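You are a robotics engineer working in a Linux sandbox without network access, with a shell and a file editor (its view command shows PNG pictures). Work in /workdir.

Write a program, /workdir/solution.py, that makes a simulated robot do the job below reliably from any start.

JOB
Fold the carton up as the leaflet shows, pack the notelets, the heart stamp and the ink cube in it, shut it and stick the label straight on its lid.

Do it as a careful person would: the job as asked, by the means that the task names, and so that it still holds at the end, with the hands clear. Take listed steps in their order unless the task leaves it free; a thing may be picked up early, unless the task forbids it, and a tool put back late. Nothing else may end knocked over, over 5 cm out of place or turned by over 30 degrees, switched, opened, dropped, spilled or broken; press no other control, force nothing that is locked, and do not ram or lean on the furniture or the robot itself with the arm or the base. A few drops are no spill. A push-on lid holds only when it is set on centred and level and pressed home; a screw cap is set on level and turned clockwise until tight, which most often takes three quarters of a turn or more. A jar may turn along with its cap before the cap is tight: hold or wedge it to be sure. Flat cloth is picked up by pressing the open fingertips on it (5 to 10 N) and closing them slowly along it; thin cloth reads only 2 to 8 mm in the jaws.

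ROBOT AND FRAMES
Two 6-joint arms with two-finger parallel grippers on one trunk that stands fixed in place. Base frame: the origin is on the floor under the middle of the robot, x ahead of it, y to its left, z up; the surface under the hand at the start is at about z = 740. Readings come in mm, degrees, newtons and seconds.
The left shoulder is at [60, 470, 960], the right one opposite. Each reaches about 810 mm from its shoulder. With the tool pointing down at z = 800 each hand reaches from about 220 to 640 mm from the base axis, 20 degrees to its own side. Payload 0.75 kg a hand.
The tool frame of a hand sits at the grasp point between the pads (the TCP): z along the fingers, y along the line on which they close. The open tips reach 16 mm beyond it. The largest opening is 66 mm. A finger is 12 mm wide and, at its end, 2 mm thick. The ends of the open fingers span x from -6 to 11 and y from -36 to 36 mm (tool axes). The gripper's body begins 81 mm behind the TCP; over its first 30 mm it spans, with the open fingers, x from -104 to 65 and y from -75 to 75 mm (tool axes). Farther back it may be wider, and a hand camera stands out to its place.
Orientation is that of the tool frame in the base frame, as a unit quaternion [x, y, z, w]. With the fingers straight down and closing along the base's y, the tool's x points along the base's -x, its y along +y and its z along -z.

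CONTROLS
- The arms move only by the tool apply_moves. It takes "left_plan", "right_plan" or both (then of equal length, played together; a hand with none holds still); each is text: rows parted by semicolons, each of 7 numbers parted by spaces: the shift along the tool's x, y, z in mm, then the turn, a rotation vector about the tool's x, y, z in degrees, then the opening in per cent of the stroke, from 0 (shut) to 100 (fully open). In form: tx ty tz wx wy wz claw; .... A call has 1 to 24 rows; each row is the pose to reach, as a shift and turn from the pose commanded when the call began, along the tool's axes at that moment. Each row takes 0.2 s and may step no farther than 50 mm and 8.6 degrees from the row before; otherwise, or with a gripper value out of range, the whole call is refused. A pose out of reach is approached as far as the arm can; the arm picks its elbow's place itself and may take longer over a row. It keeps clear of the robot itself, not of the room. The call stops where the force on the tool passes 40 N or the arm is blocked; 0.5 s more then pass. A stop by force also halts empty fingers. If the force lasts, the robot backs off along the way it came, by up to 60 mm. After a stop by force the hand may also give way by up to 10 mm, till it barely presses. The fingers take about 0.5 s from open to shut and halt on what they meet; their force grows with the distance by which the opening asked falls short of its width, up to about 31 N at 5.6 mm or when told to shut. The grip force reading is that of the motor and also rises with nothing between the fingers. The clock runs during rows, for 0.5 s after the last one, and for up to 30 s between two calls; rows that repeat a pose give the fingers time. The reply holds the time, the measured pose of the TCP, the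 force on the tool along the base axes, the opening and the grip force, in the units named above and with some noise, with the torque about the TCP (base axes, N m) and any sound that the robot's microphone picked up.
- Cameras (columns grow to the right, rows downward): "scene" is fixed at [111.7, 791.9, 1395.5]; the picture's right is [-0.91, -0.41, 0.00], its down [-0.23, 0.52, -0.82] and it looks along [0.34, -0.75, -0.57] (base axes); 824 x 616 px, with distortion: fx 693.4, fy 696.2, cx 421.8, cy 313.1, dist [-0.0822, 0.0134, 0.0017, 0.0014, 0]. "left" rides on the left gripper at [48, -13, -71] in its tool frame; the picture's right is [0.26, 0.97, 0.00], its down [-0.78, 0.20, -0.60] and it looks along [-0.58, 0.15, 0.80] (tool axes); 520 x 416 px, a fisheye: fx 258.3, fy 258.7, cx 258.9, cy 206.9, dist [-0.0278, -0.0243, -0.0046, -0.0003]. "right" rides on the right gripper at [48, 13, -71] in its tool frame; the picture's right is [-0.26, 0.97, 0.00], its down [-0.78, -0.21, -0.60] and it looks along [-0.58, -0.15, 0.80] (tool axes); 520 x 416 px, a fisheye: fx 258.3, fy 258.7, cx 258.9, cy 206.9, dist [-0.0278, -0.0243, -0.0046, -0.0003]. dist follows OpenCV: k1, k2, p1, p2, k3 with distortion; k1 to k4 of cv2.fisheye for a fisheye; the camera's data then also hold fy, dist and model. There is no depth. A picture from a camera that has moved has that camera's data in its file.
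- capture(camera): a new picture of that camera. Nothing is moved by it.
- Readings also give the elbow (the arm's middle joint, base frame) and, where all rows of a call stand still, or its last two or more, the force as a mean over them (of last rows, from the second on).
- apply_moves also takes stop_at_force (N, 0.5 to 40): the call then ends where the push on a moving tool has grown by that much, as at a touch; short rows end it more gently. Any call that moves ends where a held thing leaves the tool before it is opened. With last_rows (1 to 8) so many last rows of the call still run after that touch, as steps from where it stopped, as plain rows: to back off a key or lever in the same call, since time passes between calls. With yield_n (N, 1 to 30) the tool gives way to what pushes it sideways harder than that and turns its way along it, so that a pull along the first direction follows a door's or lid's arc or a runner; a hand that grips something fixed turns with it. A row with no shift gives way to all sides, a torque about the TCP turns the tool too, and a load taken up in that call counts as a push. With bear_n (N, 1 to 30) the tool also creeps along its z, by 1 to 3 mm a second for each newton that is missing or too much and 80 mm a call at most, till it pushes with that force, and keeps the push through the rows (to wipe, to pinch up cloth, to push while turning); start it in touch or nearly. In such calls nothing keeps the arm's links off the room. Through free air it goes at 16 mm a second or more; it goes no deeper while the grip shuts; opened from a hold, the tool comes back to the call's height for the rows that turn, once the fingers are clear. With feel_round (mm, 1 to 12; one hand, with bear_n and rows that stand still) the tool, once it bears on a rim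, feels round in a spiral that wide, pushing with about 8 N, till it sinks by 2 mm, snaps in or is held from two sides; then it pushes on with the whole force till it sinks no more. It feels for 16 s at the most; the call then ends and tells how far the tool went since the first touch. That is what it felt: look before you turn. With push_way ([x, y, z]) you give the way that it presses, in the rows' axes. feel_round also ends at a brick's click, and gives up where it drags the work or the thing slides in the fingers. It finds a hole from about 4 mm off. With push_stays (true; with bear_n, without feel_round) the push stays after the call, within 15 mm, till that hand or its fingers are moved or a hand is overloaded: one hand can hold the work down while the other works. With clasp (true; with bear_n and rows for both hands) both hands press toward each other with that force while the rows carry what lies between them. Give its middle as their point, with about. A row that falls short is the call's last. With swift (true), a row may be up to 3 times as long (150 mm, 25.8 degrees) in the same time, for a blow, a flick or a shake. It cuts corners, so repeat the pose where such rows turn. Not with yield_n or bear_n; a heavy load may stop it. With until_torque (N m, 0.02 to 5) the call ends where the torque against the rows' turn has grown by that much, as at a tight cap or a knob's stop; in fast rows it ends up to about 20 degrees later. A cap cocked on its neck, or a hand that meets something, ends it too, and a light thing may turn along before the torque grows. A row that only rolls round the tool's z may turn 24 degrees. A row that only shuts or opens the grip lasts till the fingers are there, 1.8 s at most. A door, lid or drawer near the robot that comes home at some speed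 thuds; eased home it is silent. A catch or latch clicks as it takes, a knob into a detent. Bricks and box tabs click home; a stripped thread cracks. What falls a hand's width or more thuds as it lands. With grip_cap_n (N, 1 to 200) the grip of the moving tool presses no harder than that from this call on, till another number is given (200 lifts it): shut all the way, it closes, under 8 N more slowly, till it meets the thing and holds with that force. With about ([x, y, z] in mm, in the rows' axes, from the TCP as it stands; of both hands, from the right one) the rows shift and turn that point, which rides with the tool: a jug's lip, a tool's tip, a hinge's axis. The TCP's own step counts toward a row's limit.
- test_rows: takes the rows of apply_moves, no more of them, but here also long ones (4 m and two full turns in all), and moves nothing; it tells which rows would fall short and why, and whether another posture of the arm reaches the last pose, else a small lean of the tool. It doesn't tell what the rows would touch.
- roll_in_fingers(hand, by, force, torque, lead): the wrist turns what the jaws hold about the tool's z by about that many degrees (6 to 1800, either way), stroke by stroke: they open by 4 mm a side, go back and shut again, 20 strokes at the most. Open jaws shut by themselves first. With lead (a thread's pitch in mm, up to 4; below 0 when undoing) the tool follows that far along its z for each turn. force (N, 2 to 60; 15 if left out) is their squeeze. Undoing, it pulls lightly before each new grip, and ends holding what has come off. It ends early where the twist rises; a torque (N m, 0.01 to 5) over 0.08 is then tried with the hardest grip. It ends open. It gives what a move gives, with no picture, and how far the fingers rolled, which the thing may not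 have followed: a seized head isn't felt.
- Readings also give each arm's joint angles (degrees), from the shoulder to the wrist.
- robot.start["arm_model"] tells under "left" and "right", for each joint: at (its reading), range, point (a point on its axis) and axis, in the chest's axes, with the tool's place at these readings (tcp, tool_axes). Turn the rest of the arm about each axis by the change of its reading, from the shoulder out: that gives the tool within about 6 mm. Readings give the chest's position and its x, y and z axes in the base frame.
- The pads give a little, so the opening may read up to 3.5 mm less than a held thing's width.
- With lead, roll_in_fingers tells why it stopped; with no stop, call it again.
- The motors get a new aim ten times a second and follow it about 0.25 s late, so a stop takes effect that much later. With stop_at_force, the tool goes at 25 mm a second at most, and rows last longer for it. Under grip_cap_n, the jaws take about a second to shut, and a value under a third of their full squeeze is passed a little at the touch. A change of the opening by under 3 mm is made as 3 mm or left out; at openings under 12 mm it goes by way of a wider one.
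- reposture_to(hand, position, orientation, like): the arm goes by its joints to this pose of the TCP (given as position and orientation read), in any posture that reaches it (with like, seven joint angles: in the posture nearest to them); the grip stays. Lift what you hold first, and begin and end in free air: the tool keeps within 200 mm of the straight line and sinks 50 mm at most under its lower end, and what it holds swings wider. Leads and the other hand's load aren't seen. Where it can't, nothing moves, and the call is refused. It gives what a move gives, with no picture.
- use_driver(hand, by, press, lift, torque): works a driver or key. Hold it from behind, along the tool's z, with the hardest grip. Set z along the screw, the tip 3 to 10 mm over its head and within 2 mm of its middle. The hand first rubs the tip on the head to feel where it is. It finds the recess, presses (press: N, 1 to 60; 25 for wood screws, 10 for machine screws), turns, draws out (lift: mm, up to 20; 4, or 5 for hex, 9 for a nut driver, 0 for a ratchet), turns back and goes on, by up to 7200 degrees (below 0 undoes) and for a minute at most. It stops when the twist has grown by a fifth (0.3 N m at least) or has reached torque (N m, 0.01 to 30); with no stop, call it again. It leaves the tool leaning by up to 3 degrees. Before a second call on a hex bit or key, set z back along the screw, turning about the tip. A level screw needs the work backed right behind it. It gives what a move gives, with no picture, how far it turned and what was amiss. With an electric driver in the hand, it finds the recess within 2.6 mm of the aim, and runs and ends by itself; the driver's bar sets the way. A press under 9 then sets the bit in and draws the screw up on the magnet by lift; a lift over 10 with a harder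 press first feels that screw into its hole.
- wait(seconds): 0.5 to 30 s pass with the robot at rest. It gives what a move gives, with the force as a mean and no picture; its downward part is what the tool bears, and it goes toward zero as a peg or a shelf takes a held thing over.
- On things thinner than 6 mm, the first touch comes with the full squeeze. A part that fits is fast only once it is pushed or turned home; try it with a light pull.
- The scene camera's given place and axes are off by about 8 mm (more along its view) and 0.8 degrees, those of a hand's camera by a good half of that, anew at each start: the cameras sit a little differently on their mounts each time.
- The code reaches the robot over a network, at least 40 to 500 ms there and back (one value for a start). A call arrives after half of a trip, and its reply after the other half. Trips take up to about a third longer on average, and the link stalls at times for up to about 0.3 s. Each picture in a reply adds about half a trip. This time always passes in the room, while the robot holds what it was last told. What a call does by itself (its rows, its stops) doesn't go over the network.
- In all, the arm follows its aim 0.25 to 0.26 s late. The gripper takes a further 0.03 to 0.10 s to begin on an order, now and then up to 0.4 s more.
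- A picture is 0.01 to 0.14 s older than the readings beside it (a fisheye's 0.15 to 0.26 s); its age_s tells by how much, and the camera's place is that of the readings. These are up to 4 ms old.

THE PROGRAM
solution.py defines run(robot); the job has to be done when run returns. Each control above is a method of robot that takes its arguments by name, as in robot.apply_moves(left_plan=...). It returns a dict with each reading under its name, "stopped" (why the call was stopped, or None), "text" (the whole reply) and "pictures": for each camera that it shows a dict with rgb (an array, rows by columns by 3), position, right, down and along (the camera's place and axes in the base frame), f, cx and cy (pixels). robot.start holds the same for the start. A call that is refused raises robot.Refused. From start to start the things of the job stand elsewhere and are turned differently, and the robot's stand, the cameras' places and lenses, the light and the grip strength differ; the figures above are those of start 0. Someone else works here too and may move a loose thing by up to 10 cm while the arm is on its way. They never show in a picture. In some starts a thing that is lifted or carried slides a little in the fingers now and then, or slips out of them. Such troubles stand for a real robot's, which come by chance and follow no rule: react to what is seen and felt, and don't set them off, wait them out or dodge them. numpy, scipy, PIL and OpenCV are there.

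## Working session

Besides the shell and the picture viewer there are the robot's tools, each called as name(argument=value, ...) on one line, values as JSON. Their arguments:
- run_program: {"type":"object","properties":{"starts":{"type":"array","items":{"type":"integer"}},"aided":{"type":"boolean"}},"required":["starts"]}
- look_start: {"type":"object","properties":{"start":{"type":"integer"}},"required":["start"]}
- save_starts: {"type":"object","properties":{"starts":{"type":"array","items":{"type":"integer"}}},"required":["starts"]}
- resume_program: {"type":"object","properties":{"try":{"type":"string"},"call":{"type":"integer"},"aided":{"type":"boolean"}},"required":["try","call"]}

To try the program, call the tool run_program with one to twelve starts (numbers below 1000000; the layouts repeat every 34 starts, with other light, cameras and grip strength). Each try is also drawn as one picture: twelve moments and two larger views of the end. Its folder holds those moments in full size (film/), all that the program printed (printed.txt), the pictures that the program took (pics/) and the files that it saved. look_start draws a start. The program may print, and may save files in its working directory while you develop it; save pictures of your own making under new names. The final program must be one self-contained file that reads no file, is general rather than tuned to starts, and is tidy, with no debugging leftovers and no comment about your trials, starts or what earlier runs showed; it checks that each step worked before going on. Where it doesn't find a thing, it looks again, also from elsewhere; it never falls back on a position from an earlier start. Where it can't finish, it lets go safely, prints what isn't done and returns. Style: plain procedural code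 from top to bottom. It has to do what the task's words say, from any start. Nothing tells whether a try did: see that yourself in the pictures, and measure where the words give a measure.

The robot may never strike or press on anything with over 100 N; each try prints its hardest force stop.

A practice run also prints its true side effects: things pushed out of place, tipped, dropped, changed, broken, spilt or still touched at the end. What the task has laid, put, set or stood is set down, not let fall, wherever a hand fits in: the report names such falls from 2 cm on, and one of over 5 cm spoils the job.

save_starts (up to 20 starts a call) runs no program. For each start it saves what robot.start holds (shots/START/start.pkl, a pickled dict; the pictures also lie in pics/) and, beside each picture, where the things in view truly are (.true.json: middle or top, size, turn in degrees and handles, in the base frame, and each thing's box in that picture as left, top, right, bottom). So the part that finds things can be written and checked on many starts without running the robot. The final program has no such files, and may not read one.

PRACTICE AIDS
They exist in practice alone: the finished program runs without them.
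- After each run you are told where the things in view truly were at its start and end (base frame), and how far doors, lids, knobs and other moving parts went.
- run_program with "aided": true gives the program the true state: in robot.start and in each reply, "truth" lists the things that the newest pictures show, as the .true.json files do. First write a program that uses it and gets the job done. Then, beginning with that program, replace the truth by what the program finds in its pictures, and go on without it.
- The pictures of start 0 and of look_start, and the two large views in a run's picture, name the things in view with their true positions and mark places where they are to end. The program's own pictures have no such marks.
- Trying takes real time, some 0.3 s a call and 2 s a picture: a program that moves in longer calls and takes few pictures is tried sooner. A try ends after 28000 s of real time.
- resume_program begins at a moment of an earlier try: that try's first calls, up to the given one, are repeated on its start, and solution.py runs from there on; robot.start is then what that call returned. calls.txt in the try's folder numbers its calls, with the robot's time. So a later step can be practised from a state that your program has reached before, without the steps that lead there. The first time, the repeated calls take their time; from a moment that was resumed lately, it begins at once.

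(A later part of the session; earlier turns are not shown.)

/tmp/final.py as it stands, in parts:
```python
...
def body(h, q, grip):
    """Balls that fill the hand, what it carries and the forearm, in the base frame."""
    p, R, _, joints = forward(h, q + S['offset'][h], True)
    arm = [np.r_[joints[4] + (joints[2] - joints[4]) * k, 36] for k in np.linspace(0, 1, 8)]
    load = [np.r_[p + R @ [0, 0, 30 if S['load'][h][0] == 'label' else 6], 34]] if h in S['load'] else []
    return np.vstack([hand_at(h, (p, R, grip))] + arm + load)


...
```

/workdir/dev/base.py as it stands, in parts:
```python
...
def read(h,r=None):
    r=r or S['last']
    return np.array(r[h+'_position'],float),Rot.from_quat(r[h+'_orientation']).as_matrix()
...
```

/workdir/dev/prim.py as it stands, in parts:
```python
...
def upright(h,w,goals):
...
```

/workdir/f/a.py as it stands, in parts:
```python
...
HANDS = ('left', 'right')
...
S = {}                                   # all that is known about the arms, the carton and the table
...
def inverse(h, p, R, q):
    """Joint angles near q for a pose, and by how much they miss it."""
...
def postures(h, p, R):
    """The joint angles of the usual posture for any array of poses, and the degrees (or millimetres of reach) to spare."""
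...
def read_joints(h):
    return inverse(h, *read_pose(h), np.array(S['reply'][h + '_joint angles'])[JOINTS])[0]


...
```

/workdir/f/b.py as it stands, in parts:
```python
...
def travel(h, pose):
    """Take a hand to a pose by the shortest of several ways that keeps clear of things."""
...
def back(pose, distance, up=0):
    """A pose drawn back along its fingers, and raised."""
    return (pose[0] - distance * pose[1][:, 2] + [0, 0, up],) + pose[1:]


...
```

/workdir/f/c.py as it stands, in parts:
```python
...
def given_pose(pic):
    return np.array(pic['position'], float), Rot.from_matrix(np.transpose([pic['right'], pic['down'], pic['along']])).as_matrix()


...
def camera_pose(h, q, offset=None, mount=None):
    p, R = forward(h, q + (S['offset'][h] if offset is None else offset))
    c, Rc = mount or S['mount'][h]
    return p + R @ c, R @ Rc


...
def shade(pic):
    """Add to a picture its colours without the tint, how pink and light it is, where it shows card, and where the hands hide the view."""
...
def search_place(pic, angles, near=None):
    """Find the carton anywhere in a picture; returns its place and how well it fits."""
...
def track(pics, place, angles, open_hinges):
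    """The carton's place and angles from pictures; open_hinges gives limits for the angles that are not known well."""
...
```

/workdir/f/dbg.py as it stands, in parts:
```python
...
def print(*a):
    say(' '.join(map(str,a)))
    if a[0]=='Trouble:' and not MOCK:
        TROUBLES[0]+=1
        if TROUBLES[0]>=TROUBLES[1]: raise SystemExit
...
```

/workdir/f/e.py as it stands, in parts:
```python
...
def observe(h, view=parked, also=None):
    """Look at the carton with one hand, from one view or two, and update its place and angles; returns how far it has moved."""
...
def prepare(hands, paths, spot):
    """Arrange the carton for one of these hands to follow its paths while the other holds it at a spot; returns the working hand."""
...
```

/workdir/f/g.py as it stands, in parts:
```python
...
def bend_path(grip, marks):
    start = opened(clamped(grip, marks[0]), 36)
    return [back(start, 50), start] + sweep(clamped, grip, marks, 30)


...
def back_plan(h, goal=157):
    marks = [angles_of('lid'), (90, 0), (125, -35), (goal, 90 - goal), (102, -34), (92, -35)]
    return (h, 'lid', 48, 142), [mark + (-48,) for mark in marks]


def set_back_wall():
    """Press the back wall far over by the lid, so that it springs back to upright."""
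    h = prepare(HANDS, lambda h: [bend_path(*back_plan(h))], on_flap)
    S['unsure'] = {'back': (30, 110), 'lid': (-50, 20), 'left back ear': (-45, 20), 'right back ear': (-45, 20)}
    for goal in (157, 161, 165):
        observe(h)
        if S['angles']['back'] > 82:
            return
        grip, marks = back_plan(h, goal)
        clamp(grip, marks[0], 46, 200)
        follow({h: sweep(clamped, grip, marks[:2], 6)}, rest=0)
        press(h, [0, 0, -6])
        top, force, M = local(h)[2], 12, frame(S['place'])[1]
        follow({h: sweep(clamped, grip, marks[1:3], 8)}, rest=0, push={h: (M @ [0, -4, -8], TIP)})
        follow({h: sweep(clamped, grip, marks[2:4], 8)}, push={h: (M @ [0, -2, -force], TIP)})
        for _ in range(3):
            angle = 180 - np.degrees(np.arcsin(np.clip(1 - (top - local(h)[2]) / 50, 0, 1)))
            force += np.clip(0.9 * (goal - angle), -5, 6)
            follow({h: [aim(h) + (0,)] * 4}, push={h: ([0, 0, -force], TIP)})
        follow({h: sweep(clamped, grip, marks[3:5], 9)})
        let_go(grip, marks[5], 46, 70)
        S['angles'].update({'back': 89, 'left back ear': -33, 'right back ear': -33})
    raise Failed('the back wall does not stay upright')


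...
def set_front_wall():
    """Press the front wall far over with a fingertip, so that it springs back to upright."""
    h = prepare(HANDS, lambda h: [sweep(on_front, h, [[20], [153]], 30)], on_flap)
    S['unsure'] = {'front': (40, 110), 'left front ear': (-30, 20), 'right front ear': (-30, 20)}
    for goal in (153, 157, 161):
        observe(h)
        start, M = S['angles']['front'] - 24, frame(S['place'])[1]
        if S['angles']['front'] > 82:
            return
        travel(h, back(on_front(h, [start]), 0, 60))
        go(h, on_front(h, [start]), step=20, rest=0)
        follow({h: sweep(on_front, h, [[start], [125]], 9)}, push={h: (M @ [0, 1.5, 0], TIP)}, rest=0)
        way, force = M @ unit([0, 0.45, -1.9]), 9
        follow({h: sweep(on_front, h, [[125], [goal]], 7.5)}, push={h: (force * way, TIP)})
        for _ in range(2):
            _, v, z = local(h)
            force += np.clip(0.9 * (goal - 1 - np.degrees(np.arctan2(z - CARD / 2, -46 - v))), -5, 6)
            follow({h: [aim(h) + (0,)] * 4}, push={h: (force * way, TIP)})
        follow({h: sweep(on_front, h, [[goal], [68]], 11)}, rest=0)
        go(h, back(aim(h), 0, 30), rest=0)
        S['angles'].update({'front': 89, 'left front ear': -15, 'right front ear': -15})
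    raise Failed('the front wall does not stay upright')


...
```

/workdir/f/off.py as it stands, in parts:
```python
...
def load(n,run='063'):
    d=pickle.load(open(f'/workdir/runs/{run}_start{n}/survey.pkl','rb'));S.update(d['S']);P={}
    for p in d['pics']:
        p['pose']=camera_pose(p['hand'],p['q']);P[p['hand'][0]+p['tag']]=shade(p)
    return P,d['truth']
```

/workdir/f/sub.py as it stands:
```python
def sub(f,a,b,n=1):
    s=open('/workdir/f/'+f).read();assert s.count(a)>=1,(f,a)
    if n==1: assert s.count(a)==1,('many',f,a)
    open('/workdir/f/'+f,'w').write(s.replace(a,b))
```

```bash
cd /workdir; f/lg 084_start233 124 142 | cut -c1-210; for s in 234 238; do a=$(grep "^#3" runs/084_start$s/log.txt | awk '{print $4}'); awk '/^#3/{p=1} /^#4/{p=0} p' runs/084_start$s/log.txt | grep -v NOTE | grep "set_back_wall\|q0" | sed "s/[][']//g; s/  */ /g" | cut -c1-210; done; for r in runs/08[124]_start*; do echo $r $(grep -o "ba [0-9]*/[0-9na]*" $r/log.txt | tr '\n' ' '); done
```

```text
 126 r q0.93 403 -150 -85 e-0.6 -2.5 -0.3 ba 54/53 li -1/nan lbe 2/-1 rbe 8/nan
 127 set_back_wall, clamp, travel l-143.7 -2.6 2.5 e-3.7 -3.1 -2.8 w65.9 g1 f 1. -2. 20. r 83.4 123.5 101.4 e-1.8 -0.1 -3.2 w45.4 g0 f-15. -2. 2. rw=-5 rbe=9
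 128 set_back_wall, clamp, go l-143.7 -2.6 2.5 e-3.7 -3.1 -2.8 w65.9 g1 f 1. -2. 21. r 48.7 100.7 72. e 0.7 -2.5 -5.8 w45.4 g0 f17. 4. -6. rw=-5 rbe=9 ba=53
 129 set_back_wall, clamp, go l-143.7 -2.6 2.5 e-3.7 -3.1 -2.8 w65.9 g0 f 1. -2. 21. r 47.8 100.3 72.5 e-0.2 -2.9 -5.4 w1.0 g24 f13. 3. -0. rw=-5 rbe=9 ba=53
 130 set_back_wall l-143.7 -2.6 2.5 e-3.7 -3.1 -2.8 w65.9 g0 f 1. 0. 22. r48. 45.5 96. e 0. -0.5 -0.7 w1.0 g24 f10. 2. -5. li=4 rw=-5 lo=-6 rbe=9
 131 set_back_wall, press l-143.8 -2.7 2.5 e-3.7 -3.2 -2.8 w65.9 g0 f 1. -1. 21. r47.8 45. 95.3 e-0.2 -0.4 -0.8 w1.0 g25 f0. 2. 1. rw=-5 lo=-4 rbe=9
 132 set_back_wall l-143.9 -2.8 2.4 e-3.9 -3.4 -2.9 w65.9 g1 f-0. -1. 22. r47.5 11.7 81. e-0.5 -5.6 -6.7 w1.3 g25 f12. 2. -4. rw=-5 li=-35 rbe=5
 133 set_back_wall l-143.9 -2.7 2.4 e-3.9 -3.3 -2.9 w65.9 g1 f 1. -3. 19. r48.5 0.6 65.2 e 0.5 0.6 -1.1 w1.0 g25 f 3. -2. 18. rw=-5 li=-58 lbe=-11 rbe=-11
 134 set_back_wall l-143.9 -2.7 2.4 e-3.9 -3.3 -2.9 w65.9 g1 f 1. -2. 20. r48.7 0. 61.6 e 0.7 0. -4.7 w1.0 g25 f-0. -1. 15. rw=-5 li=-64 lbe=-27 rbe=-28 rfe=4
 135 set_back_wall l-143.9 -2.7 2.4 e-3.9 -3.3 -2.9 w65.9 g0 f 1. -1. 22. r48.6 -0.9 61.1 e 0.6 -0.9 -5.2 w1.0 g24 f-4. 0. 10. rw=-5 li=-64 lbe=-34 rbe=-35 rfe=4
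 136 set_back_wall l-143.9 -2.7 2.4 e-3.9 -3.3 -2.9 w65.9 g0 f-0. 0. 21. r48.5 -1.3 61.3 e 0.5 -1.3 -5. w1.0 g24 f-4. 0. 6. rw=-5 li=-64 lbe=-35 rbe=-36 rfe=4
 137 set_back_wall l-143.9 -2.8 2.4 e-3.9 -3.4 -2.9 w65.9 g0 f 0. -0. 21. r49.3 53.2 91.2 e 1.3 0.3 -1.1 w1.0 g24 f-9. -2. 1. li=4 rw=-5 lo=-7 li=-28 lbe=-15 rbe=-9 ba=97
 138 set_back_wall, let_go, go l-143.9 -2.8 2.4 e-3.9 -3.4 -2.9 w65.9 g1 f 0. -1. 21. r48.7 70.2 89.2 e 0.7 0.9 -0.1 w46.4 g0 f-11. -2. 3. rw=-5 li=-28 lbe=-15 rbe=-9
 139 set_back_wall, let_go, go l-143.9 -2.8 2.4 e-3.9 -3.4 -2.9 w65.9 g1 f 2. -2. 20. r103. 95.9 127.6 e 3. 1.1 -1. w46.4 g0 f-13. -1. 2. rw=-5 lbe=-15 li=-28 rbe=-9
 140 observe, visit, travel l-143.9 -2.8 2.4 e-3.9 -3.4 -2.9 w65.6 g1 f 1. -2. 21. lbe=-15 rw=-5 fr=71
 142 r q0.95 401 -150 -85 e-0.7 -2.6 -0.1 ba 85/86 li -27/nan lbe -11/-15 rbe -7/nan
#4 set_front_wall call 142 t 289
 drag 401. -150. -85. -> 452. -152. -50. l:outer r:outer cost 4
#3 set_back_wall call 174 t 354
 180 r q0.77 400 85 -110 e-3.6 -0.8 0.1 
 196 l q0.84 377 48 -83 e-4. 1. 0.1 
 199 r q0.83 378 46 -83 e-3.1 -0.8 0.3 
 215 l q0.84 365 43 -82 e-3.7 1.4 -0.3 
 218 l q0.84 365 43 -82 e-3.6 1.4 0. 
 223 l q0.84 364 43 -82 e-3.8 1.7 0.1 ba 51/50 li -1/nan lbe 10/nan rbe 1/-1
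 224 set_back_wall, clamp, travel l-85.2 129.3 100.5 e 0.1 0.7 -0.2 w46.1 g0 f 1. -0. 3. r143.2 1. 2.6 e 1.8 -1.3 -2.7 w66.0 g0 f 4. 5. 15. lbe=10
 225 set_back_wall, clamp, go l-48.7 103.1 74.2 e-0.7 -3.8 -0.7 w46.1 g0 f-9. 4. 3. r143.2 1. 2.6 e 1.8 -1.3 -2.7 w66.0 g0 f 4. 4. 16. lbe=10 ba=50
 226 set_back_wall, clamp, go l-47.7 105.3 73.8 e 0.3 -1.6 -1.2 w0.7 g32 f1. 0. 2. r143.3 1. 2.6 e 1.9 -1.3 -2.7 w66.0 g0 f 4. 3. 15. lbe=10 ba=50
 227 set_back_wall l-48.7 47.4 96.1 e-0.7 1.4 -0.6 w0.7 g32 f 8. -5. -6. r143.2 0.9 2.6 e 1.8 -1.4 -2.7 w66.0 g0 f 4. 4. 16. li=4 lbe=10 ba=86
 228 set_back_wall, press l-48.3 48.2 95.2 e 0.4 0.7 -0.9 w0.7 g32 f1. 0. 3. r143.2 0.9 2.6 e 1.8 -1.4 -2.7 w66.0 g0 f 4. 3. 15. li=6 lbe=10 ba=85
 229 set_back_wall l-46.5 9.3 85.5 e 1.5 -8. -2.2 w1.0 g32 f7. 0. 1. r143.3 0.8 2.6 e 1.9 -1.5 -2.7 w66.0 g0 f 2. 2. 17. li=-37 lbe=6
 230 set_back_wall l-47.7 0.1 68. e0.3 0.1 1.8 w1.0 g32 f-4. 9. 26. r143.5 1.1 2.5 e 2.2 -1.2 -2.8 w66.0 g0 f 4. 3. 15. rbe=-18 li=-63 lbe=-18
 231 set_back_wall l-47.9 -2.9 61.9 e 0.1 -2.9 -4.4 w1.0 g32 f-4. 0. 18. r143.4 1. 2.6 e 2.1 -1.3 -2.7 w66.0 g0 f 3. 4. 15. li=-70 rbe=-43 lbe=-44
 232 set_back_wall l-48.2 -5.5 57.6 e-0.2 -5.5 -8.7 w1.0 g32 f-1. -4. 8. r143.3 0.8 2.7 e 1.9 -1.5 -2.6 w66.0 g0 f 2. 2. 16. lbe=-73 li=-74 rbe=-73 lfe=4
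 233 set_back_wall l-48.3 -5. 57.9 e-0.3 -4.9 -8.4 w0.7 g31 f 1. -3. 6. r143.4 0.8 2.7 e 2. -1.5 -2.6 w66.0 g0 f 3. 3. 15. lbe=-74 li=-74 rbe=-74 lfe=4
 234 set_back_wall l-47.5 55. 91.7 e 0.5 2.2 -0.6 w0.7 g32 f-8. 6. 3. r143.5 0.8 2.7 e 2.1 -1.5 -2.6 w66.0 g0 f 2. 1. 17. li=-28 rbe=-39 lbe=-39 ba=96
 235 set_back_wall, let_go, go l-47.7 70.6 89. e 0.3 1.3 -0.3 w46.3 g0 f-8. 3. 2. r143.5 0.8 2.7 e 2.1 -1.5 -2.6 w66.0 g0 f 2. 2. 16. li=-33 rbe=-39 lbe=-39 ba=92
 236 set_back_wall, let_go, go l-101.7 96. 125.6 e-1.7 1.1 -2.9 w46.3 g0 f 3. -1. -6. r143.5 0.8 2.7 e 2.1 -1.5 -2.6 w66.0 g0 f 3. 2. 16. rbe=-39 lbe=-39 li=-33
 239 l q0.96 363 42 -82 e-4. 1.5 -0.2 ba 92/92 li -33/nan lbe -37/nan rbe -7/-38
#3 set_back_wall call 155 t 270
 161 r q0.85 444 72 -102 e-1.3 -1.2 -0.1 
 177 l q0.91 404 40 -82 e-1.4 -0.1 0.4 
 180 l q0.92 404 40 -82 e-1.4 0.2 0.1 
 185 l q0.91 404 40 -82 e-1.7 -0.1 0.1 ba 51/49 li -1/nan lbe 10/nan rbe 3/1
 186 set_back_wall, clamp, travel l-88.3 129.9 97.6 e-3. 0.5 -2.2 w46.1 g0 f0. 0. 4. r143.4 -0.4 1.9 e 1.7 -0.9 -2.5 w65.8 g0 f 4. 3. 17. lw=-4 lbe=10
 187 set_back_wall, clamp, go l-50.5 107.4 71.9 e-2.5 -0.1 -2.5 w46.1 g0 f 2. -0. 2. r143.4 -0.4 1.9 e 1.7 -0.9 -2.5 w65.8 g0 f 4. 3. 18. lw=-4 lbe=10 ba=49
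 188 set_back_wall, clamp, go l-50.5 107.4 71.6 e-2.5 -0.1 -2.8 w0.9 g33 f 1. -1. 3. r143.4 -0.4 1.9 e 1.7 -0.9 -2.5 w65.8 g0 f 3. 3. 17. lw=-4 li=4 lbe=10 ba=46
 189 set_back_wall l-51.1 50.1 95. e-3.1 4.1 -1.7 w0.9 g33 f 7. -2. -2. r143.5 -0.5 1.9 e 1.8 -1. -2.5 w65.8 g0 f 4. 2. 17. lw=-4 li=6 lbe=10 ba=84
 190 set_back_wall, press l-51.4 50.3 94.7 e-0.3 0.3 -0.4 w0.9 g33 f-2. 1. 3. r143.5 -0.5 1.9 e 1.8 -1. -2.5 w65.8 g0 f 2. 3. 17. lw=-4 li=7 lbe=10 ba=84
 191 set_back_wall l-50.1 10.6 84.3 e-2.1 -6.7 -3.5 w0.9 g34 f5. 3. 2. r143.7 -0.5 1.8 e 2. -1.1 -2.6 w65.8 g0 f 3. 2. 18. lw=-4 li=-40 lbe=6
 192 set_back_wall l-51.6 2.1 67.1 e-3.6 2.1 0.8 w0.9 g33 f-3. 12. 28. r143.9 -0.3 1.7 e 2.2 -0.9 -2.7 w65.8 g0 f 4. 4. 16. lw=-4 rbe=-17 li=-63 lbe=-17 lfe=3
 193 set_back_wall l-51.7 -0.6 61.4 e-3.7 -0.5 -4.9 w0.9 g33 f-5. 4. 21. r143.8 -0.4 1.7 e 2.1 -1. -2.7 w65.8 g0 f 3. 2. 18. lw=-4 lbe=-39 rbe=-38 li=-70 lfe=3
 194 set_back_wall l-51.5 -2.7 56.8 e-3.5 -2.7 -9.4 w0.9 g33 f 0. 0. 11. r143.8 -0.5 1.8 e 2.1 -1.1 -2.6 w65.8 g0 f 1. 2. 17. lw=-4 lbe=-69 li=-75 rbe=-69 lfe=3
 195 set_back_wall l-51.7 -3.2 56.7 e-3.7 -3.2 -9.6 w0.9 g33 f-2. 0. 4. r143.8 -0.6 1.8 e 2.1 -1.2 -2.6 w65.8 g0 f 3. 2. 18. lw=-4 lbe=-74 li=-74 lfe=4 rbe=-74
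 196 set_back_wall l-49.9 54.8 91.3 e-1.9 1.9 -1. w0.9 g33 f-8. 4. 3. r144. -0.7 2. e 2.3 -1.3 -2.4 w65.8 g0 f-1. -1. 18. lw=-4 li=-30 lbe=-37 rbe=-37 ba=98
 197 set_back_wall, let_go, go l-49.7 70.8 88.1 e-1.7 1.5 -1.2 w46.4 g0 f-10. 3. 2. r144. -0.7 2. e 2.3 -1.3 -2.4 w65.8 g0 f-1. -1. 18. lw=-4 li=-32 lbe=-37 rbe=-37 ba=90
 198 set_back_wall, let_go, go l-101.2 95.8 125.8 e-1.2 0.9 -2.8 w46.4 g0 f 4. -1. -5. r144. -0.7 2. e 2.3 -1.3 -2.4 w65.8 g0 f-0. -0. 18. lw=-4 rbe=-37 lbe=-37 li=-32
 201 l q0.96 404 39 -82 e-1.4 -0. 0.1 ba 91/90 li -33/nan lbe -36/nan rbe -8/-37
runs/081_start173 ba 1/nan ba 55/nan ba 52/nan ba 90/nan
runs/081_start174 ba 1/nan ba 0/nan ba 54/nan ba 54/nan ba 90/nan
runs/081_start175 ba 1/nan ba 1/nan ba 54/nan ba 51/nan ba 92/nan
runs/081_start177 ba 0/nan ba 54/nan ba 50/nan ba 89/nan
runs/081_start178 ba 1/nan ba 0/nan ba 55/nan ba 50/nan ba 92/nan
runs/081_start179 ba 0/nan ba 1/nan ba 54/nan ba 54/nan ba 87/nan
runs/081_start184 ba 0/nan ba 0/nan ba 54/nan ba 52/nan ba 91/nan
runs/081_start185 ba 0/nan ba 0/nan ba 54/nan ba 53/nan ba 90/nan
runs/081_start188 ba 0/nan ba 54/nan ba 51/nan ba 93/nan
runs/081_start189 ba 0/nan ba 1/nan ba 55/nan ba 51/nan ba 91/nan
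runs/081_start190 ba 1/nan ba 55/nan ba 55/nan ba 92/nan
runs/081_start192 ba 0/nan ba 1/nan ba 55/nan ba 51/nan ba 90/nan
runs/082_start205 ba 0/nan ba 0/nan ba 56/nan ba 52/nan ba 92/nan
runs/082_start206 ba 1/nan ba 0/nan ba 0/nan ba 55/nan ba 55/nan ba 91/nan
runs/082_start210 ba 0/nan ba 0/nan ba 54/nan ba 50/nan ba 89/nan
runs/082_start214 ba 1/nan ba 0/nan ba 53/nan ba 53/nan ba 86/nan
runs/082_start215 ba 0/nan ba 55/nan ba 51/nan ba 92/nan
runs/082_start216 ba 1/nan ba 1/nan ba 54/nan ba 52/nan ba 87/nan
runs/082_start217 ba 0/nan ba 55/nan ba 50/nan ba 89/nan
runs/082_start218 ba 0/nan ba 0/nan ba 54/nan ba 53/nan ba 91/nan
runs/082_start220 ba 0/nan ba 0/nan ba 54/nan ba 51/nan ba 90/nan
runs/082_start221 ba 55/nan ba 54/nan ba 91/nan
runs/082_start222 ba 0/nan ba 0/nan ba 53/nan ba 51/nan ba 92/nan
runs/082_start226 ba 0/nan ba 54/nan ba 52/nan ba 90/nan
runs/084_start233 ba 1/0 ba 0/0 ba 55/55 ba 54/53 ba 85/86
runs/084_start234 ba 0/0 ba 0/0 ba 54/55 ba 51/50 ba 92/92
runs/084_start238 ba 0/0 ba 1/nan ba 54/54 ba 51/49 ba 91/90
```

```bash
cd /workdir; for r in runs/0[67]*_start*; do x=$(awk '/^#3/{p=1} /^#4/{p=0} p' $r/log.txt 2>/dev/null | grep -o "ba [0-9]*/[0-9na]*\|Trouble.\{0,40\}" | tr '\n' ' '); n=$(echo $x | grep -o "ba " | wc -l); [ $n -gt 2 ] && echo $r $x; done; cat f/off.py; grep -n "^def look" -A22 f/c.py; cat runs/083_start234/pics/569_left.json | head -c 600; cd runs/083_start234/pics; python3 - <<E
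from PIL import Image
ims=[Image.open(f).crop((0,0,300,330)).resize((600,660)) for f in ('569_left.png','595_left.png','676_left.png')]+[Image.open(f).crop((130,120,400,370)).resize((600,556)) for f in ('537_left.png','585_left.png','650_left.png')]
m=Image.new('RGB',(1800,1220))
for i,im in enumerate(ims): m.paste(im,(600*(i%3),660*(i//3)))
m.save('/tmp/m.png')
E
```

```text
runs/077_start124 ba 52/50 Trouble: stopped in row 6 (right hand): the for ba 70/73 ba 62/61 Trouble: the carton has been moved ba 62/nan ba 61/61 ba 57/55 ba 57/55 ba 57/nan ba 56/nan ba 56/55 ba 91/91
import pickle,glob,time,sys
exec(''.join(open('/workdir/f/'+f).read() for f in ('a.py','b.py','c.py','d.py')))
np.set_printoptions(precision=1,suppress=True,linewidth=220)
def draw(pic,place,angles,k=2):
    im=cv2.resize(pic['rgb'][...,::-1],None,fx=k,fy=k,interpolation=cv2.INTER_CUBIC)
    i,P,px,n,off,st=find_edges(pic,place,angles,3,np.ones(len(NAMES),bool))
    for p,o,s in zip(px,off,st): cv2.circle(im,tuple(int(round(v)) for v in (p+.5)*k-.5),1,(0,255,0) if s>.5 and abs(o)<2 else (255,0,0),-1)
    return im
def sheet(ims,cols):
    ims=list(ims)+[ims[0]*0]*(-len(ims)%cols)
    cv2.imwrite('/tmp/m.png',np.vstack([np.hstack(ims[i:i+cols]) for i in range(0,len(ims),cols)]))
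STARTS=[26,22,31,8,3,13,30,18,5,21,7,19]
def load(n,run='063'):
    d=pickle.load(open(f'/workdir/runs/{run}_start{n}/survey.pkl','rb'));S.update(d['S']);P={}
    for p in d['pics']:
        p['pose']=camera_pose(p['hand'],p['q']);P[p['hand'][0]+p['tag']]=shade(p)
    return P,d['truth']
44:def look(h):
45-    """A picture from a hand, once it has come to rest."""
46-    wait(0.5)
47-    pic = dict(S['robot'].capture(camera=h)['pictures'][h], hand=h)
48-    c, Rc = given_pose(pic)
49-    c0, R0 = S['given mount'][h]
50-    R = Rc @ R0.T
51-    pic['q'] = inverse(h, c - R @ c0, R, S['joints'][h])[0]
52-    pic['pose'] = camera_pose(h, pic['q'])
53-    pic['hands'] = np.vstack([body(k, read_joints(k), opening(k) / 0.66) for k in HANDS])
54-    return shade(pic)
55-
56-
57-def shade(pic):
58-    """Add to a picture its colours without the tint, how pink and light it is, where it shows card, and where the hands hide the view."""
59-    r, g, b = cv2.split(cv2.GaussianBlur(pic['rgb'].astype('float32'), (0, 0), 0.7))
60-    total = r + g + b + 30
61-    pic['pink'], pic['light'] = (b + 0.35 * r - 1.35 * g) / total, np.log(total)
62-    wood = (g - b > 0.03 * total) & (total > 220)
63-    level, bright = (np.median(pic['pink'][wood]), np.median(total[wood])) if wood.sum() > 2000 else (-0.05, 450)
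64-    tint = S['tint'].setdefault(pic['hand'], np.median(pic['rgb'][wood], 0) / WOOD if wood.any() else np.ones(3))
65-    pic['balanced'] = np.float32(pic['rgb'] * tint.mean() / tint)
66-    near = np.zeros(total.shape, 'uint8')
{"position": [302.1, 171.9, 959.0], "right": [-0.1717, 0.9719, -0.1613], "down": [0.7712, 0.2344, 0.5919], "along": [0.6131, -0.0228, -0.7898], "f": 258.3, "cx": 258.9, "cy": 206.9, "fy": 258.7, "dist": [-0.0278, -0.0243, -0.0046, -0.0003], "model": "fisheye", "age_s": 0.2}
```

View /tmp/m.png

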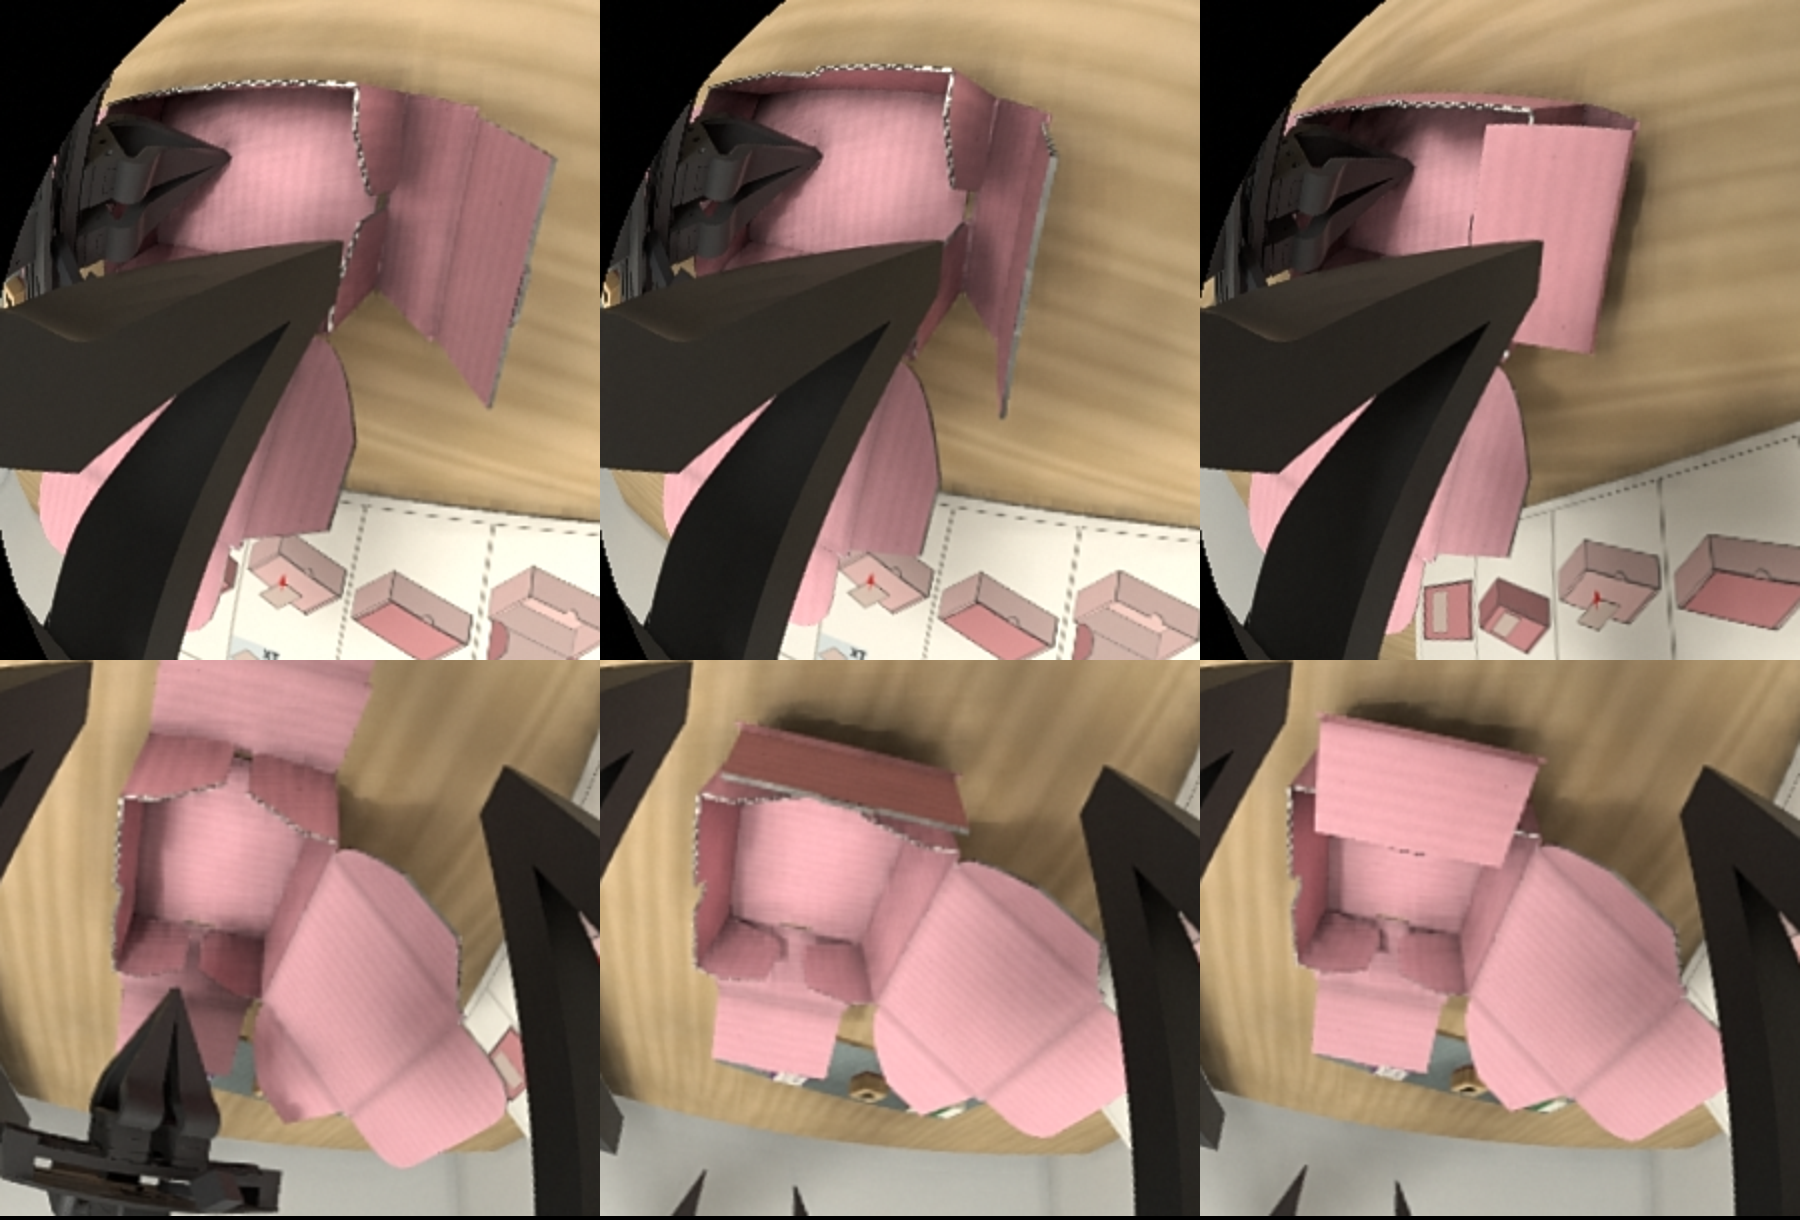

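```bash
cd /workdir; grep -n "^def track" -A42 f/c.py | head -70; cat > /tmp/t.py <<'E'
exec(open('/workdir/f/off.py').read())
import json
from PIL import Image
st=pickle.load(open('/workdir/runs/084_start234/mark_11.pkl','rb'));S.update(st)
def pic_of(f,h):
    d=json.load(open(f+'.json'));d['rgb']=np.array(Image.open(f+'.png').convert('RGB'));d['hand']=h
    c,Rc=given_pose(d);c0,R0=S['given mount'][h];R=Rc@R0.T
    q0=postures(h,c-R@c0,R)[0]
    d['q']=inverse(h,c-R@c0,R,q0)[0];d['pose']=camera_pose(h,d['q'])
    d['hands']=np.vstack([body(h,d['q'],100)]+([body('right',read_joints('right'),0)] if h=='left' else []))
    return shade(d)
ims=[]
for n,lo,li in (('537_left',0,0),('567_left',43,8),('569_left',43,8),('585_left',70,30),('595_left',70,30)):
    p=pic_of('/workdir/runs/083_start234/pics/'+n,'left');a=dict(st['angles']);a.update({'left outer':lo,'left inner':li,'left top':0})
    pl=search_place(p,a,st['place'])[0]
    fit=track([p],pl,a,{'front':(60,105),'back':(60,105),'lid':(-55,0),'left outer':(0,95),'left inner':(-10,60)})
    print(n,fit[0],'%.2f'%fit[2],{k:round(v) for k,v in fit[1].items() if k in('front','back','lid','left outer','left top','left inner','left front ear','left back ear')})
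E
timeout 100 python3 /tmp/t.py
```

```text
240:def track(pics, place, angles, open_hinges):
241-    """The carton's place and angles from pictures; open_hinges gives limits for the angles that are not known well."""
242-    firm, fits = ~CARRIES[[NAMES.index(name) for name in open_hinges]].any(0), []
243-    for loose in ([], ['left wing', 'right wing']):
244-        spot, trial, _ = fit_carton(pics, place, angles, firm, (12, 8, 4), loose)
245-        for name, (low, high) in open_hinges.items():
246-            trial[name] = scan_hinge(pics, spot, trial, name, low, high)
247-        fits.append(fit_carton(pics, spot, trial, np.ones(len(NAMES), bool), (7, 5, 3, 3), loose + list(open_hinges)))
248-    # A wing that a hand has brushed stays bent.
249-    return fits[1] if angles['back'] > 40 and fits[1][2] > fits[0][2] + 0.03 else fits[0]
250-
251-
252-def fit_rim(pic, place):
253-    """Fit the camera's pose to the flat blank's rim and keep the edges found with the picture; True if it fits."""
254-    origin, M = frame(place)
255-    for reach in (20, 14, 8, 4, 3):
256-        _, points, pixels, normals, off, strength = find_edges(pic, place, {}, reach, np.ones(len(NAMES), bool), rim_only=True)
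257-        points, pixels, normals = [v[strength > 0.6] for v in (points + [0, 0, 0.45], pixels + off[:, None] * normals, normals)]
258-        if len(points) < 70:
259-            return False
260-        c, R = pic['pose']
261-
262-        def misses(x):
263-            return np.r_[((project(pic, points, (c + x[:3], from_vec(x[3:] / 2) @ R)) - pixels) * normals).sum(1), x * reach * 0.01]
264-        fit = least_squares(misses, np.zeros(6), loss='cauchy', f_scale=max(0.5, reach / 5))
265-        pic['pose'] = c + fit.x[:3], from_vec(fit.x[3:] / 2) @ R
266-    pic['rim'] = ((points - origin) @ M, pixels, normals)
267-    return np.median(abs(fit.fun[:-6])) < 0.7 and overlap(pic, place, {}) > 0.5
268-
269-
270-def calibrate(groups):
271-    """Fit the joints' offsets and the cameras' mounts to groups (place, pictures) of the flat blank; returns the last place and the misfit."""
272-    def unpack(x, h):
273-        c, R = S['given mount'][h]
274-        x = x[12 * HANDS.index(h):]
275-        return x[:6], (c + x[6:9], from_vec(x[9:12]) @ R)
276-
277-    def misses(x):
278-        out = [x[:24] * np.tile([0.5] * 6 + [0.25] * 3 + [2.0] * 3, 2)]
279-        for place, (_, pics) in zip(x[24:].reshape(-1, 3), groups):
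280-            origin, M = frame(place)
281-            for pic in pics:
282-                local, pixels, normals = pic['rim']
537_left [371.9  25.6 -91.1] 0.91 {'front': 89, 'back': 90, 'lid': -36, 'left front ear': 81, 'left back ear': 87, 'left outer': 3, 'left top': 0, 'left inner': 1}
567_left [367.6  20.9 -89.9] 0.85 {'front': 87, 'back': 89, 'lid': -36, 'left front ear': 80, 'left back ear': 87, 'left outer': 44, 'left top': 0, 'left inner': 9}
569_left [367.5  20.5 -89.9] 0.86 {'front': 87, 'back': 88, 'lid': -36, 'left front ear': 80, 'left back ear': 87, 'left outer': 44, 'left top': 0, 'left inner': 9}
585_left [368.8  22.  -90.5] 0.83 {'front': 77, 'back': 77, 'lid': -35, 'left front ear': 80, 'left back ear': 87, 'left outer': 50, 'left top': 0, 'left inner': 27}
595_left [366.5  19.7 -90.5] 0.65 {'front': 79, 'back': 75, 'lid': -34, 'left front ear': 80, 'left back ear': 87, 'left outer': 54, 'left top': 0, 'left inner': 16}
```

```bash
cd /workdir/f; cat > /tmp/ed.py <<'E'
from sub import sub
sub('g.py', '''so that it springs back to upright."""
    h = prepare(HANDS, lambda h: [bend_path(*back_plan(h))], on_flap)''', '''so that it springs back to upright; left short of that, it sags under the lid."""
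    h = prepare(HANDS, lambda h: [bend_path(*back_plan(h))], on_flap)''')
sub('g.py', '''    for goal in (157, 161, 165):
        observe(h)
        if S['angles']['back'] > 82:''', '''    for goal, enough in ((157, 87.5), (161, 87.5), (165, 84)):
        observe(h)
        if S['angles']['back'] > enough:''')
sub('g.py', '''    for goal in (153, 157, 161):''', '''    for goal, enough in ((153, 85), (157, 85), (161, 82)):''')
sub('g.py', '''        if S['angles']['front'] > 82:
            return
        travel(h, back(on_front''', '''        if S['angles']['front'] > enough:
            return
        travel(h, back(on_front''')
E
PYTHONPATH=/workdir/f python3 /tmp/ed.py; diff old/v083/g.py g.py; cat a.py b.py c.py d.py e.py g.py > ../solution.py; python3 -c "exec(open('/workdir/solution.py').read()); print('ok')"; grep -c "open(" ../solution.py; cd ..; for r in runs/08[124]_start*; do echo -n "$(awk '/^#4/{p=1} /^#5/{p=0} p' $r/log.txt | grep -o "fr [0-9]*/" | tail -1) "; done
```

```text
148c148
<     """Press the back wall far over by the lid, so that it springs back to upright."""
---
>     """Press the back wall far over by the lid, so that it springs back to upright; left short of that, it sags under the lid."""
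151c151
<     for goal in (157, 161, 165):
---
>     for goal, enough in ((157, 87.5), (161, 87.5), (165, 84)):
153c153
<         if S['angles']['back'] > 82:
---
>         if S['angles']['back'] > enough:
182c182
<     for goal in (153, 157, 161):
---
>     for goal, enough in ((153, 85), (157, 85), (161, 82)):
185c185
<         if S['angles']['front'] > 82:
---
>         if S['angles']['front'] > enough:
ok
0
fr 91/ fr 89/ fr 93/ fr 89/ fr 93/ fr 93/ fr 91/ fr 91/ fr 92/ fr 92/ fr 91/ fr 92/ fr 92/ fr 91/ fr 91/ fr 90/ fr 92/ fr 91/ fr 90/ fr 91/ fr 91/ fr 90/ fr 92/ fr 93/ fr 89/ fr 93/ fr 92/ 
```

run_program(starts=[240,241,242,243,244,245,246,247,248,249], aided=false)

```text
start 240: the program ran to its end; ended at 1461 s after 784 calls; force stops 0; side effects: none; picture: runs/085_start240/film.png
truly, at the start (base frame, mm): carton middle [336.0, 22.0, 741.0], turned -76.0 degrees; notelets middle [473.0, -409.0, 755.0], turned 94.0 degrees; carton inside top [340.0, 22.0, 742.0], turned -76.0 degrees; heart stamp middle [383.0, -399.0, 757.0], turned 83.0 degrees; ink cube middle [303.0, -415.0, 755.0], turned 96.0 degrees; label middle [336.0, 293.0, 815.0], turned -118.0 degrees; gift box parts board middle [388.0, -409.0, 743.0], turned 90.0 degrees; carton front wall middle [267.0, 5.0, 741.0], turned to 0.0 degrees (shut 90.0, open 0.0); carton left front ear middle [247.0, 95.0, 741.0], turned to -0.0 degrees (shut 90.0, open 0.0); carton left outer wall middle [312.0, 120.0, 741.0], turned to -0.0 degrees (shut 90.0, open 0.0); carton left wall top middle [306.0, 146.0, 741.0], turned to -0.0 degrees (shut 90.0, open 0.0); carton back wall middle [405.0, 38.0, 741.0], turned to -0.0 degrees (shut 90.0, open 0.0); carton left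 back ear middle [381.0, 128.0, 741.0], turned to 0.0 degrees (shut 90.0, open 0.0); carton right front ear middle [291.0, -85.0, 741.0], turned to -0.0 degrees (shut 90.0, open 0.0); carton left inner wall middle [299.0, 172.0, 741.0], turned to -0.0 degrees (shut 90.0, open 0.0); carton right outer wall middle [360.0, -77.0, 741.0], turned to -0.0 degrees (shut 90.0, open 0.0)
truly, at the end (base frame, mm): carton inside top [343.0, -93.0, 742.0], turned -99.0 degrees; label middle [338.0, -111.0, 790.0], turned -99.0 degrees; label feeder middle [378.0, 270.0, 777.0], turned -118.0 degrees; carton right wall top middle [327.0, -165.0, 791.0], turned to 89.5 degrees (shut 90.0, open 0.0); carton right lid wing middle [328.0, -159.0, 771.0], turned to 88.8 degrees (shut 90.0, open 0.0); carton right outer wall middle [327.0, -167.0, 766.0], turned to 89.4 degrees (shut 90.0, open 0.0); carton right inner wall middle [327.0, -162.0, 767.0], turned to 89.6 degrees (shut 90.0, open 0.0); gift box parts board middle [388.0, -409.0, 743.0], turned 90.0 degrees; carton lid middle [339.0, -92.0, 789.0], turned to 91.4 degrees (shut 90.0, open 0.0); carton back wall middle [384.0, -100.0, 766.0], turned to 91.2 degrees (shut 90.0, open 0.0); carton front wall middle [293.0, -85.0, 766.0], turned to 89.3 degrees (shut 90.0, open 0.0); carton left wall top middle [350.0, -19.0, 791.0], turned to 89.2 degrees (shut 90.0, open 0.0); carton left lid wing middle [349.0, -25.0, 771.0], turned to 88.8 degrees (shut 90.0, open 0.0); carton left inner wall middle [350.0, -22.0, 767.0], turned to 90.0 degrees (shut 90.0, open 0.0); carton left outer wall middle [351.0, -17.0, 766.0], turned to 89.4 degrees (shut 90.0, open 0.0)
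truly, parts that move: carton front wall turns from 90 (shut) to 0 (open) degrees: 0 at the start, -0.6 to 154 on the way, 89.3 at the end; carton left front ear turns from 90 (shut) to 0 (open) degrees: -0 at the start, -28.5 to 142.5 on the way, 89.4 at the end; carton left outer wall turns from 90 (shut) to 0 (open) degrees: -0 at the start, -11.1 to 90.4 on the way, 89.4 at the end; carton left wall top turns from 90 (shut) to 0 (open) degrees: -0 at the start, -2.7 to 100.4 on the way, 89.2 at the end; carton back wall turns from 90 (shut) to 0 (open) degrees: -0 at the start, -0 to 101.4 on the way, 91.2 at the end; carton left back ear turns from 90 (shut) to 0 (open) degrees: 0 at the start, -79.5 to 147.3 on the way, 89.4 at the end; carton right front ear turns from 90 (shut) to 0 (open) degrees: -0 at the start, -29.6 to 140.5 on the way, 89.4 at the end; carton left inner wall turns from 90 (shut) to 0 (open) degrees: -0 at the start, -0 to 107 on the way, 90 at the end

start 241: the program ran to its end; ended at 1288 s after 754 calls; force stops 4, the hardest at 40 N; side effects: none; picture: runs/085_start241/film.png
truly, at the start (base frame, mm): carton middle [303.0, -58.0, 741.0], turned -113.0 degrees; notelets middle [409.0, -346.0, 755.0], turned -75.0 degrees; carton inside top [307.0, -59.0, 742.0], turned -113.0 degrees; heart stamp middle [499.0, -338.0, 757.0], turned -86.0 degrees; ink cube middle [575.0, -308.0, 755.0], turned -73.0 degrees; label middle [349.0, 261.0, 815.0], turned -70.0 degrees; carton left wall top middle [353.0, 60.0, 741.0], turned to -0.0 degrees (shut 90.0, open 0.0); carton left outer wall middle [343.0, 35.0, 741.0], turned to -0.0 degrees (shut 90.0, open 0.0); carton left inner wall middle [364.0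, 85.0, 741.0], turned to -0.0 degrees (shut 90.0, open 0.0); carton right lid wing middle [400.0, -192.0, 741.0], turned to 0.0 degrees (shut 90.0, open 0.0); carton left back ear middle [403.0, 1.0, 741.0], turned to 0.0 degrees (shut 90.0, open 0.0); carton right back ear middle [330.0, -170.0, 741.0], turned to 0.0 degrees (shut 90.0, open 0.0); carton left front ear middle [276.0, 55.0, 741.0], turned to -0.0 degrees (shut 90.0, open 0.0); carton right inner wall middle [242.0, -200.0, 741.0], turned to -0.0 degrees (shut 90.0, open 0.0); carton right wall top middle [253.0, -176.0, 741.0], turned to -0.0 degrees (shut 90.0, open 0.0); gift box parts board middle [493.0, -329.0, 743.0], turned -79.0 degrees
truly, at the end (base frame, mm): carton middle [452.0, -74.0, 741.0], turned -101.0 degrees; notelets middle [409.0, -346.0, 755.0], turned -75.0 degrees; carton inside top [456.0, -75.0, 742.0], turned -101.0 degrees; heart stamp middle [499.0, -338.0, 757.0], turned -86.0 degrees; ink cube middle [575.0, -308.0, 755.0], turned -73.0 degrees; label middle [349.0, 261.0, 815.0], turned -70.0 degrees; label feeder middle [394.0, 277.0, 777.0], turned -70.0 degrees; carton right inner wall middle [422.0, -222.0, 765.0], turned to 13.5 degrees (shut 90.0, open 0.0); carton right wall top middle [427.0, -198.0, 753.0], turned to 1.9 degrees (shut 90.0, open 0.0); carton right front ear middle [403.0, -142.0, 769.0], turned to 82.6 degrees (shut 90.0, open 0.0); gift box parts board middle [493.0, -329.0, 743.0], turned -79.0 degrees; carton right outer wall middle [432.0, -172.0, 747.0], turned to 13.2 degrees (shut 90.0, open 0.0); carton right back ear middle [464.0, -153.0, 765.0], turned to 85.5 degrees (shut 90.0, open 0.0); carton tuck flap middle [563.0, -96.0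, 881.0], turned to -0.0 degrees (shut 90.0, open 0.0); carton lid middle [524.0, -89.0, 827.0], turned to -34.5 degrees (shut 90.0, open 0.0); carton front wall middle [400.0, -64.0, 765.0], turned to 73.5 degrees (shut 90.0, open 0.0)
truly, parts that move: carton left wall top turns from 90 (shut) to 0 (open) degrees: -0 at the start, -3.3 to 80.1 on the way, 55.4 at the end; carton left outer wall turns from 90 (shut) to 0 (open) degrees: -0 at the start, -12.1 to 90.5 on the way, 14.9 at the end; carton left inner wall turns from 90 (shut) to 0 (open) degrees: -0 at the start, -0 to 154.6 on the way, 58.2 at the end; carton right lid wing turns from 90 (shut) to 0 (open) degrees: 0 at the start, -17.7 to 0.2 on the way, 0.2 at the end; carton left back ear turns from 90 (shut) to 0 (open) degrees: 0 at the start, -74.9 to 148.4 on the way, 86.8 at the end; carton right back ear turns from 90 (shut) to 0 (open) degrees: 0 at the start, -74.9 to 148.6 on the way, 85.5 at the end; carton left front ear turns from 90 (shut) to 0 (open) degrees: -0 at the start, -32.9 to 142.3 on the way, 83.5 at the end; carton right inner wall turns from 90 (shut) to 0 (open) degrees: -0 at the start, -0 to 35.3 on the way, 13.5 at the end
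Trouble: stopped in row 3 (left hand): the force on the tool passed its limit at 40 N (the readings are from after the stop); the commanded pose is now the measured one
Trouble: stopped in row 2 (left hand): the force on the tool passed its limit at 40 N (the readings are from after the stop); the commanded pose is now the measured one
Trouble: stopped in row 3 (left hand): the force on the tool passed its limit at 40 N (the readings are from after the stop); the commanded pose is now the measured one
Trouble: stopped in row 3 (left hand): the force on the tool passed its limit at 40 N (the readings are from after the stop); the commanded pose is now the measured one
Trouble: the left inner wall does not click home
Not done: rolling in the left side; rolling in the right side; folding the right wing; folding the left wing; folding the tuck; packing the notelets; packing the heart stamp; packing the ink cube; shutting the lid; sticking the label on; pressing the label down

start 242: the program ran to its end; ended at 1424 s after 789 calls; force stops 0; side effects: none; picture: runs/085_start242/film.png
truly, at the start (base frame, mm): carton middle [390.0, 46.0, 741.0], turned -122.0 degrees; notelets middle [422.0, -428.0, 755.0], turned -66.0 degrees; carton inside top [394.0, 44.0, 742.0], turned -122.0 degrees; heart stamp middle [510.0, -407.0, 757.0], turned -77.0 degrees; ink cube middle [581.0, -366.0, 755.0], turned -64.0 degrees; label middle [399.0, 310.0, 815.0], turned -108.0 degrees; carton front wall middle [331.0, 84.0, 741.0], turned to 0.0 degrees (shut 90.0, open 0.0); carton right front ear middle [282.0, 5.0, 741.0], turned to -0.0 degrees (shut 90.0, open 0.0); carton right outer wall middle [336.0, -39.0, 741.0], turned to -0.0 degrees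 (shut 90.0, open 0.0); carton left front ear middle [382.0, 162.0, 741.0], turned to -0.0 degrees (shut 90.0, open 0.0); carton back wall middle [450.0, 8.0, 741.0], turned to -0.0 degrees (shut 90.0, open 0.0); carton left outer wall middle [445.0, 131.0, 741.0], turned to -0.0 degrees (shut 90.0, open 0.0); carton right wall top middle [322.0, -62.0, 741.0], turned to -0.0 degrees (shut 90.0, open 0.0); carton right back ear middle [399.0, -69.0, 741.0], turned to 0.0 degrees (shut 90.0, open 0.0); carton left wall top middle [459.0, 155.0, 741.0], turned to -0.0 degrees (shut 90.0, open 0.0); carton right inner wall middle [307.0, -85.0, 741.0], turned to -0.0 degrees (shut 90.0, open 0.0)
truly, at the end (base frame, mm): carton inside top [383.0, 29.0, 742.0], turned -100.0 degrees; label middle [374.0, 12.0, 790.0], turned -100.0 degrees; label feeder middle [445.0, 295.0, 777.0], turned -108.0 degrees; carton left wall top middle [392.0, 102.0, 791.0], turned to 85.5 degrees (shut 90.0, open 0.0); carton left outer wall middle [392.0, 104.0, 766.0], turned to 89.5 degrees (shut 90.0, open 0.0); carton left lid wing middle [391.0, 96.0, 771.0], turned to 88.8 degrees (shut 90.0, open 0.0); carton left inner wall middle [391.0, 99.0, 767.0], turned to 93.7 degrees (shut 90.0, open 0.0); gift box parts board middle [502.0, -399.0, 743.0], turned -70.0 degrees; carton right wall top middle [365.0, -43.0, 791.0], turned to 87.6 degrees (shut 90.0, open 0.0); carton lid middle [379.0, 30.0, 789.0], turned to 91.2 degrees (shut 90.0, open 0.0); carton right outer wall middle [365.0, -45.0, 766.0], turned to 89.4 degrees (shut 90.0, open 0.0); carton front wall middle [333.0, 38.0, 766.0], turned to 89.3 degrees (shut 90.0, open 0.0); carton tuck flap middle [335.0, 38.0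, 765.0], turned to 88.2 degrees (shut 90.0, open 0.0); carton right lid wing middle [366.0, -37.0, 771.0], turned to 88.8 degrees (shut 90.0, open 0.0); carton right inner wall middle [366.0, -40.0, 767.0], turned to 91.6 degrees (shut 90.0, open 0.0); carton back wall middle [423.0, 21.0, 766.0], turned to 91.2 degrees (shut 90.0, open 0.0)
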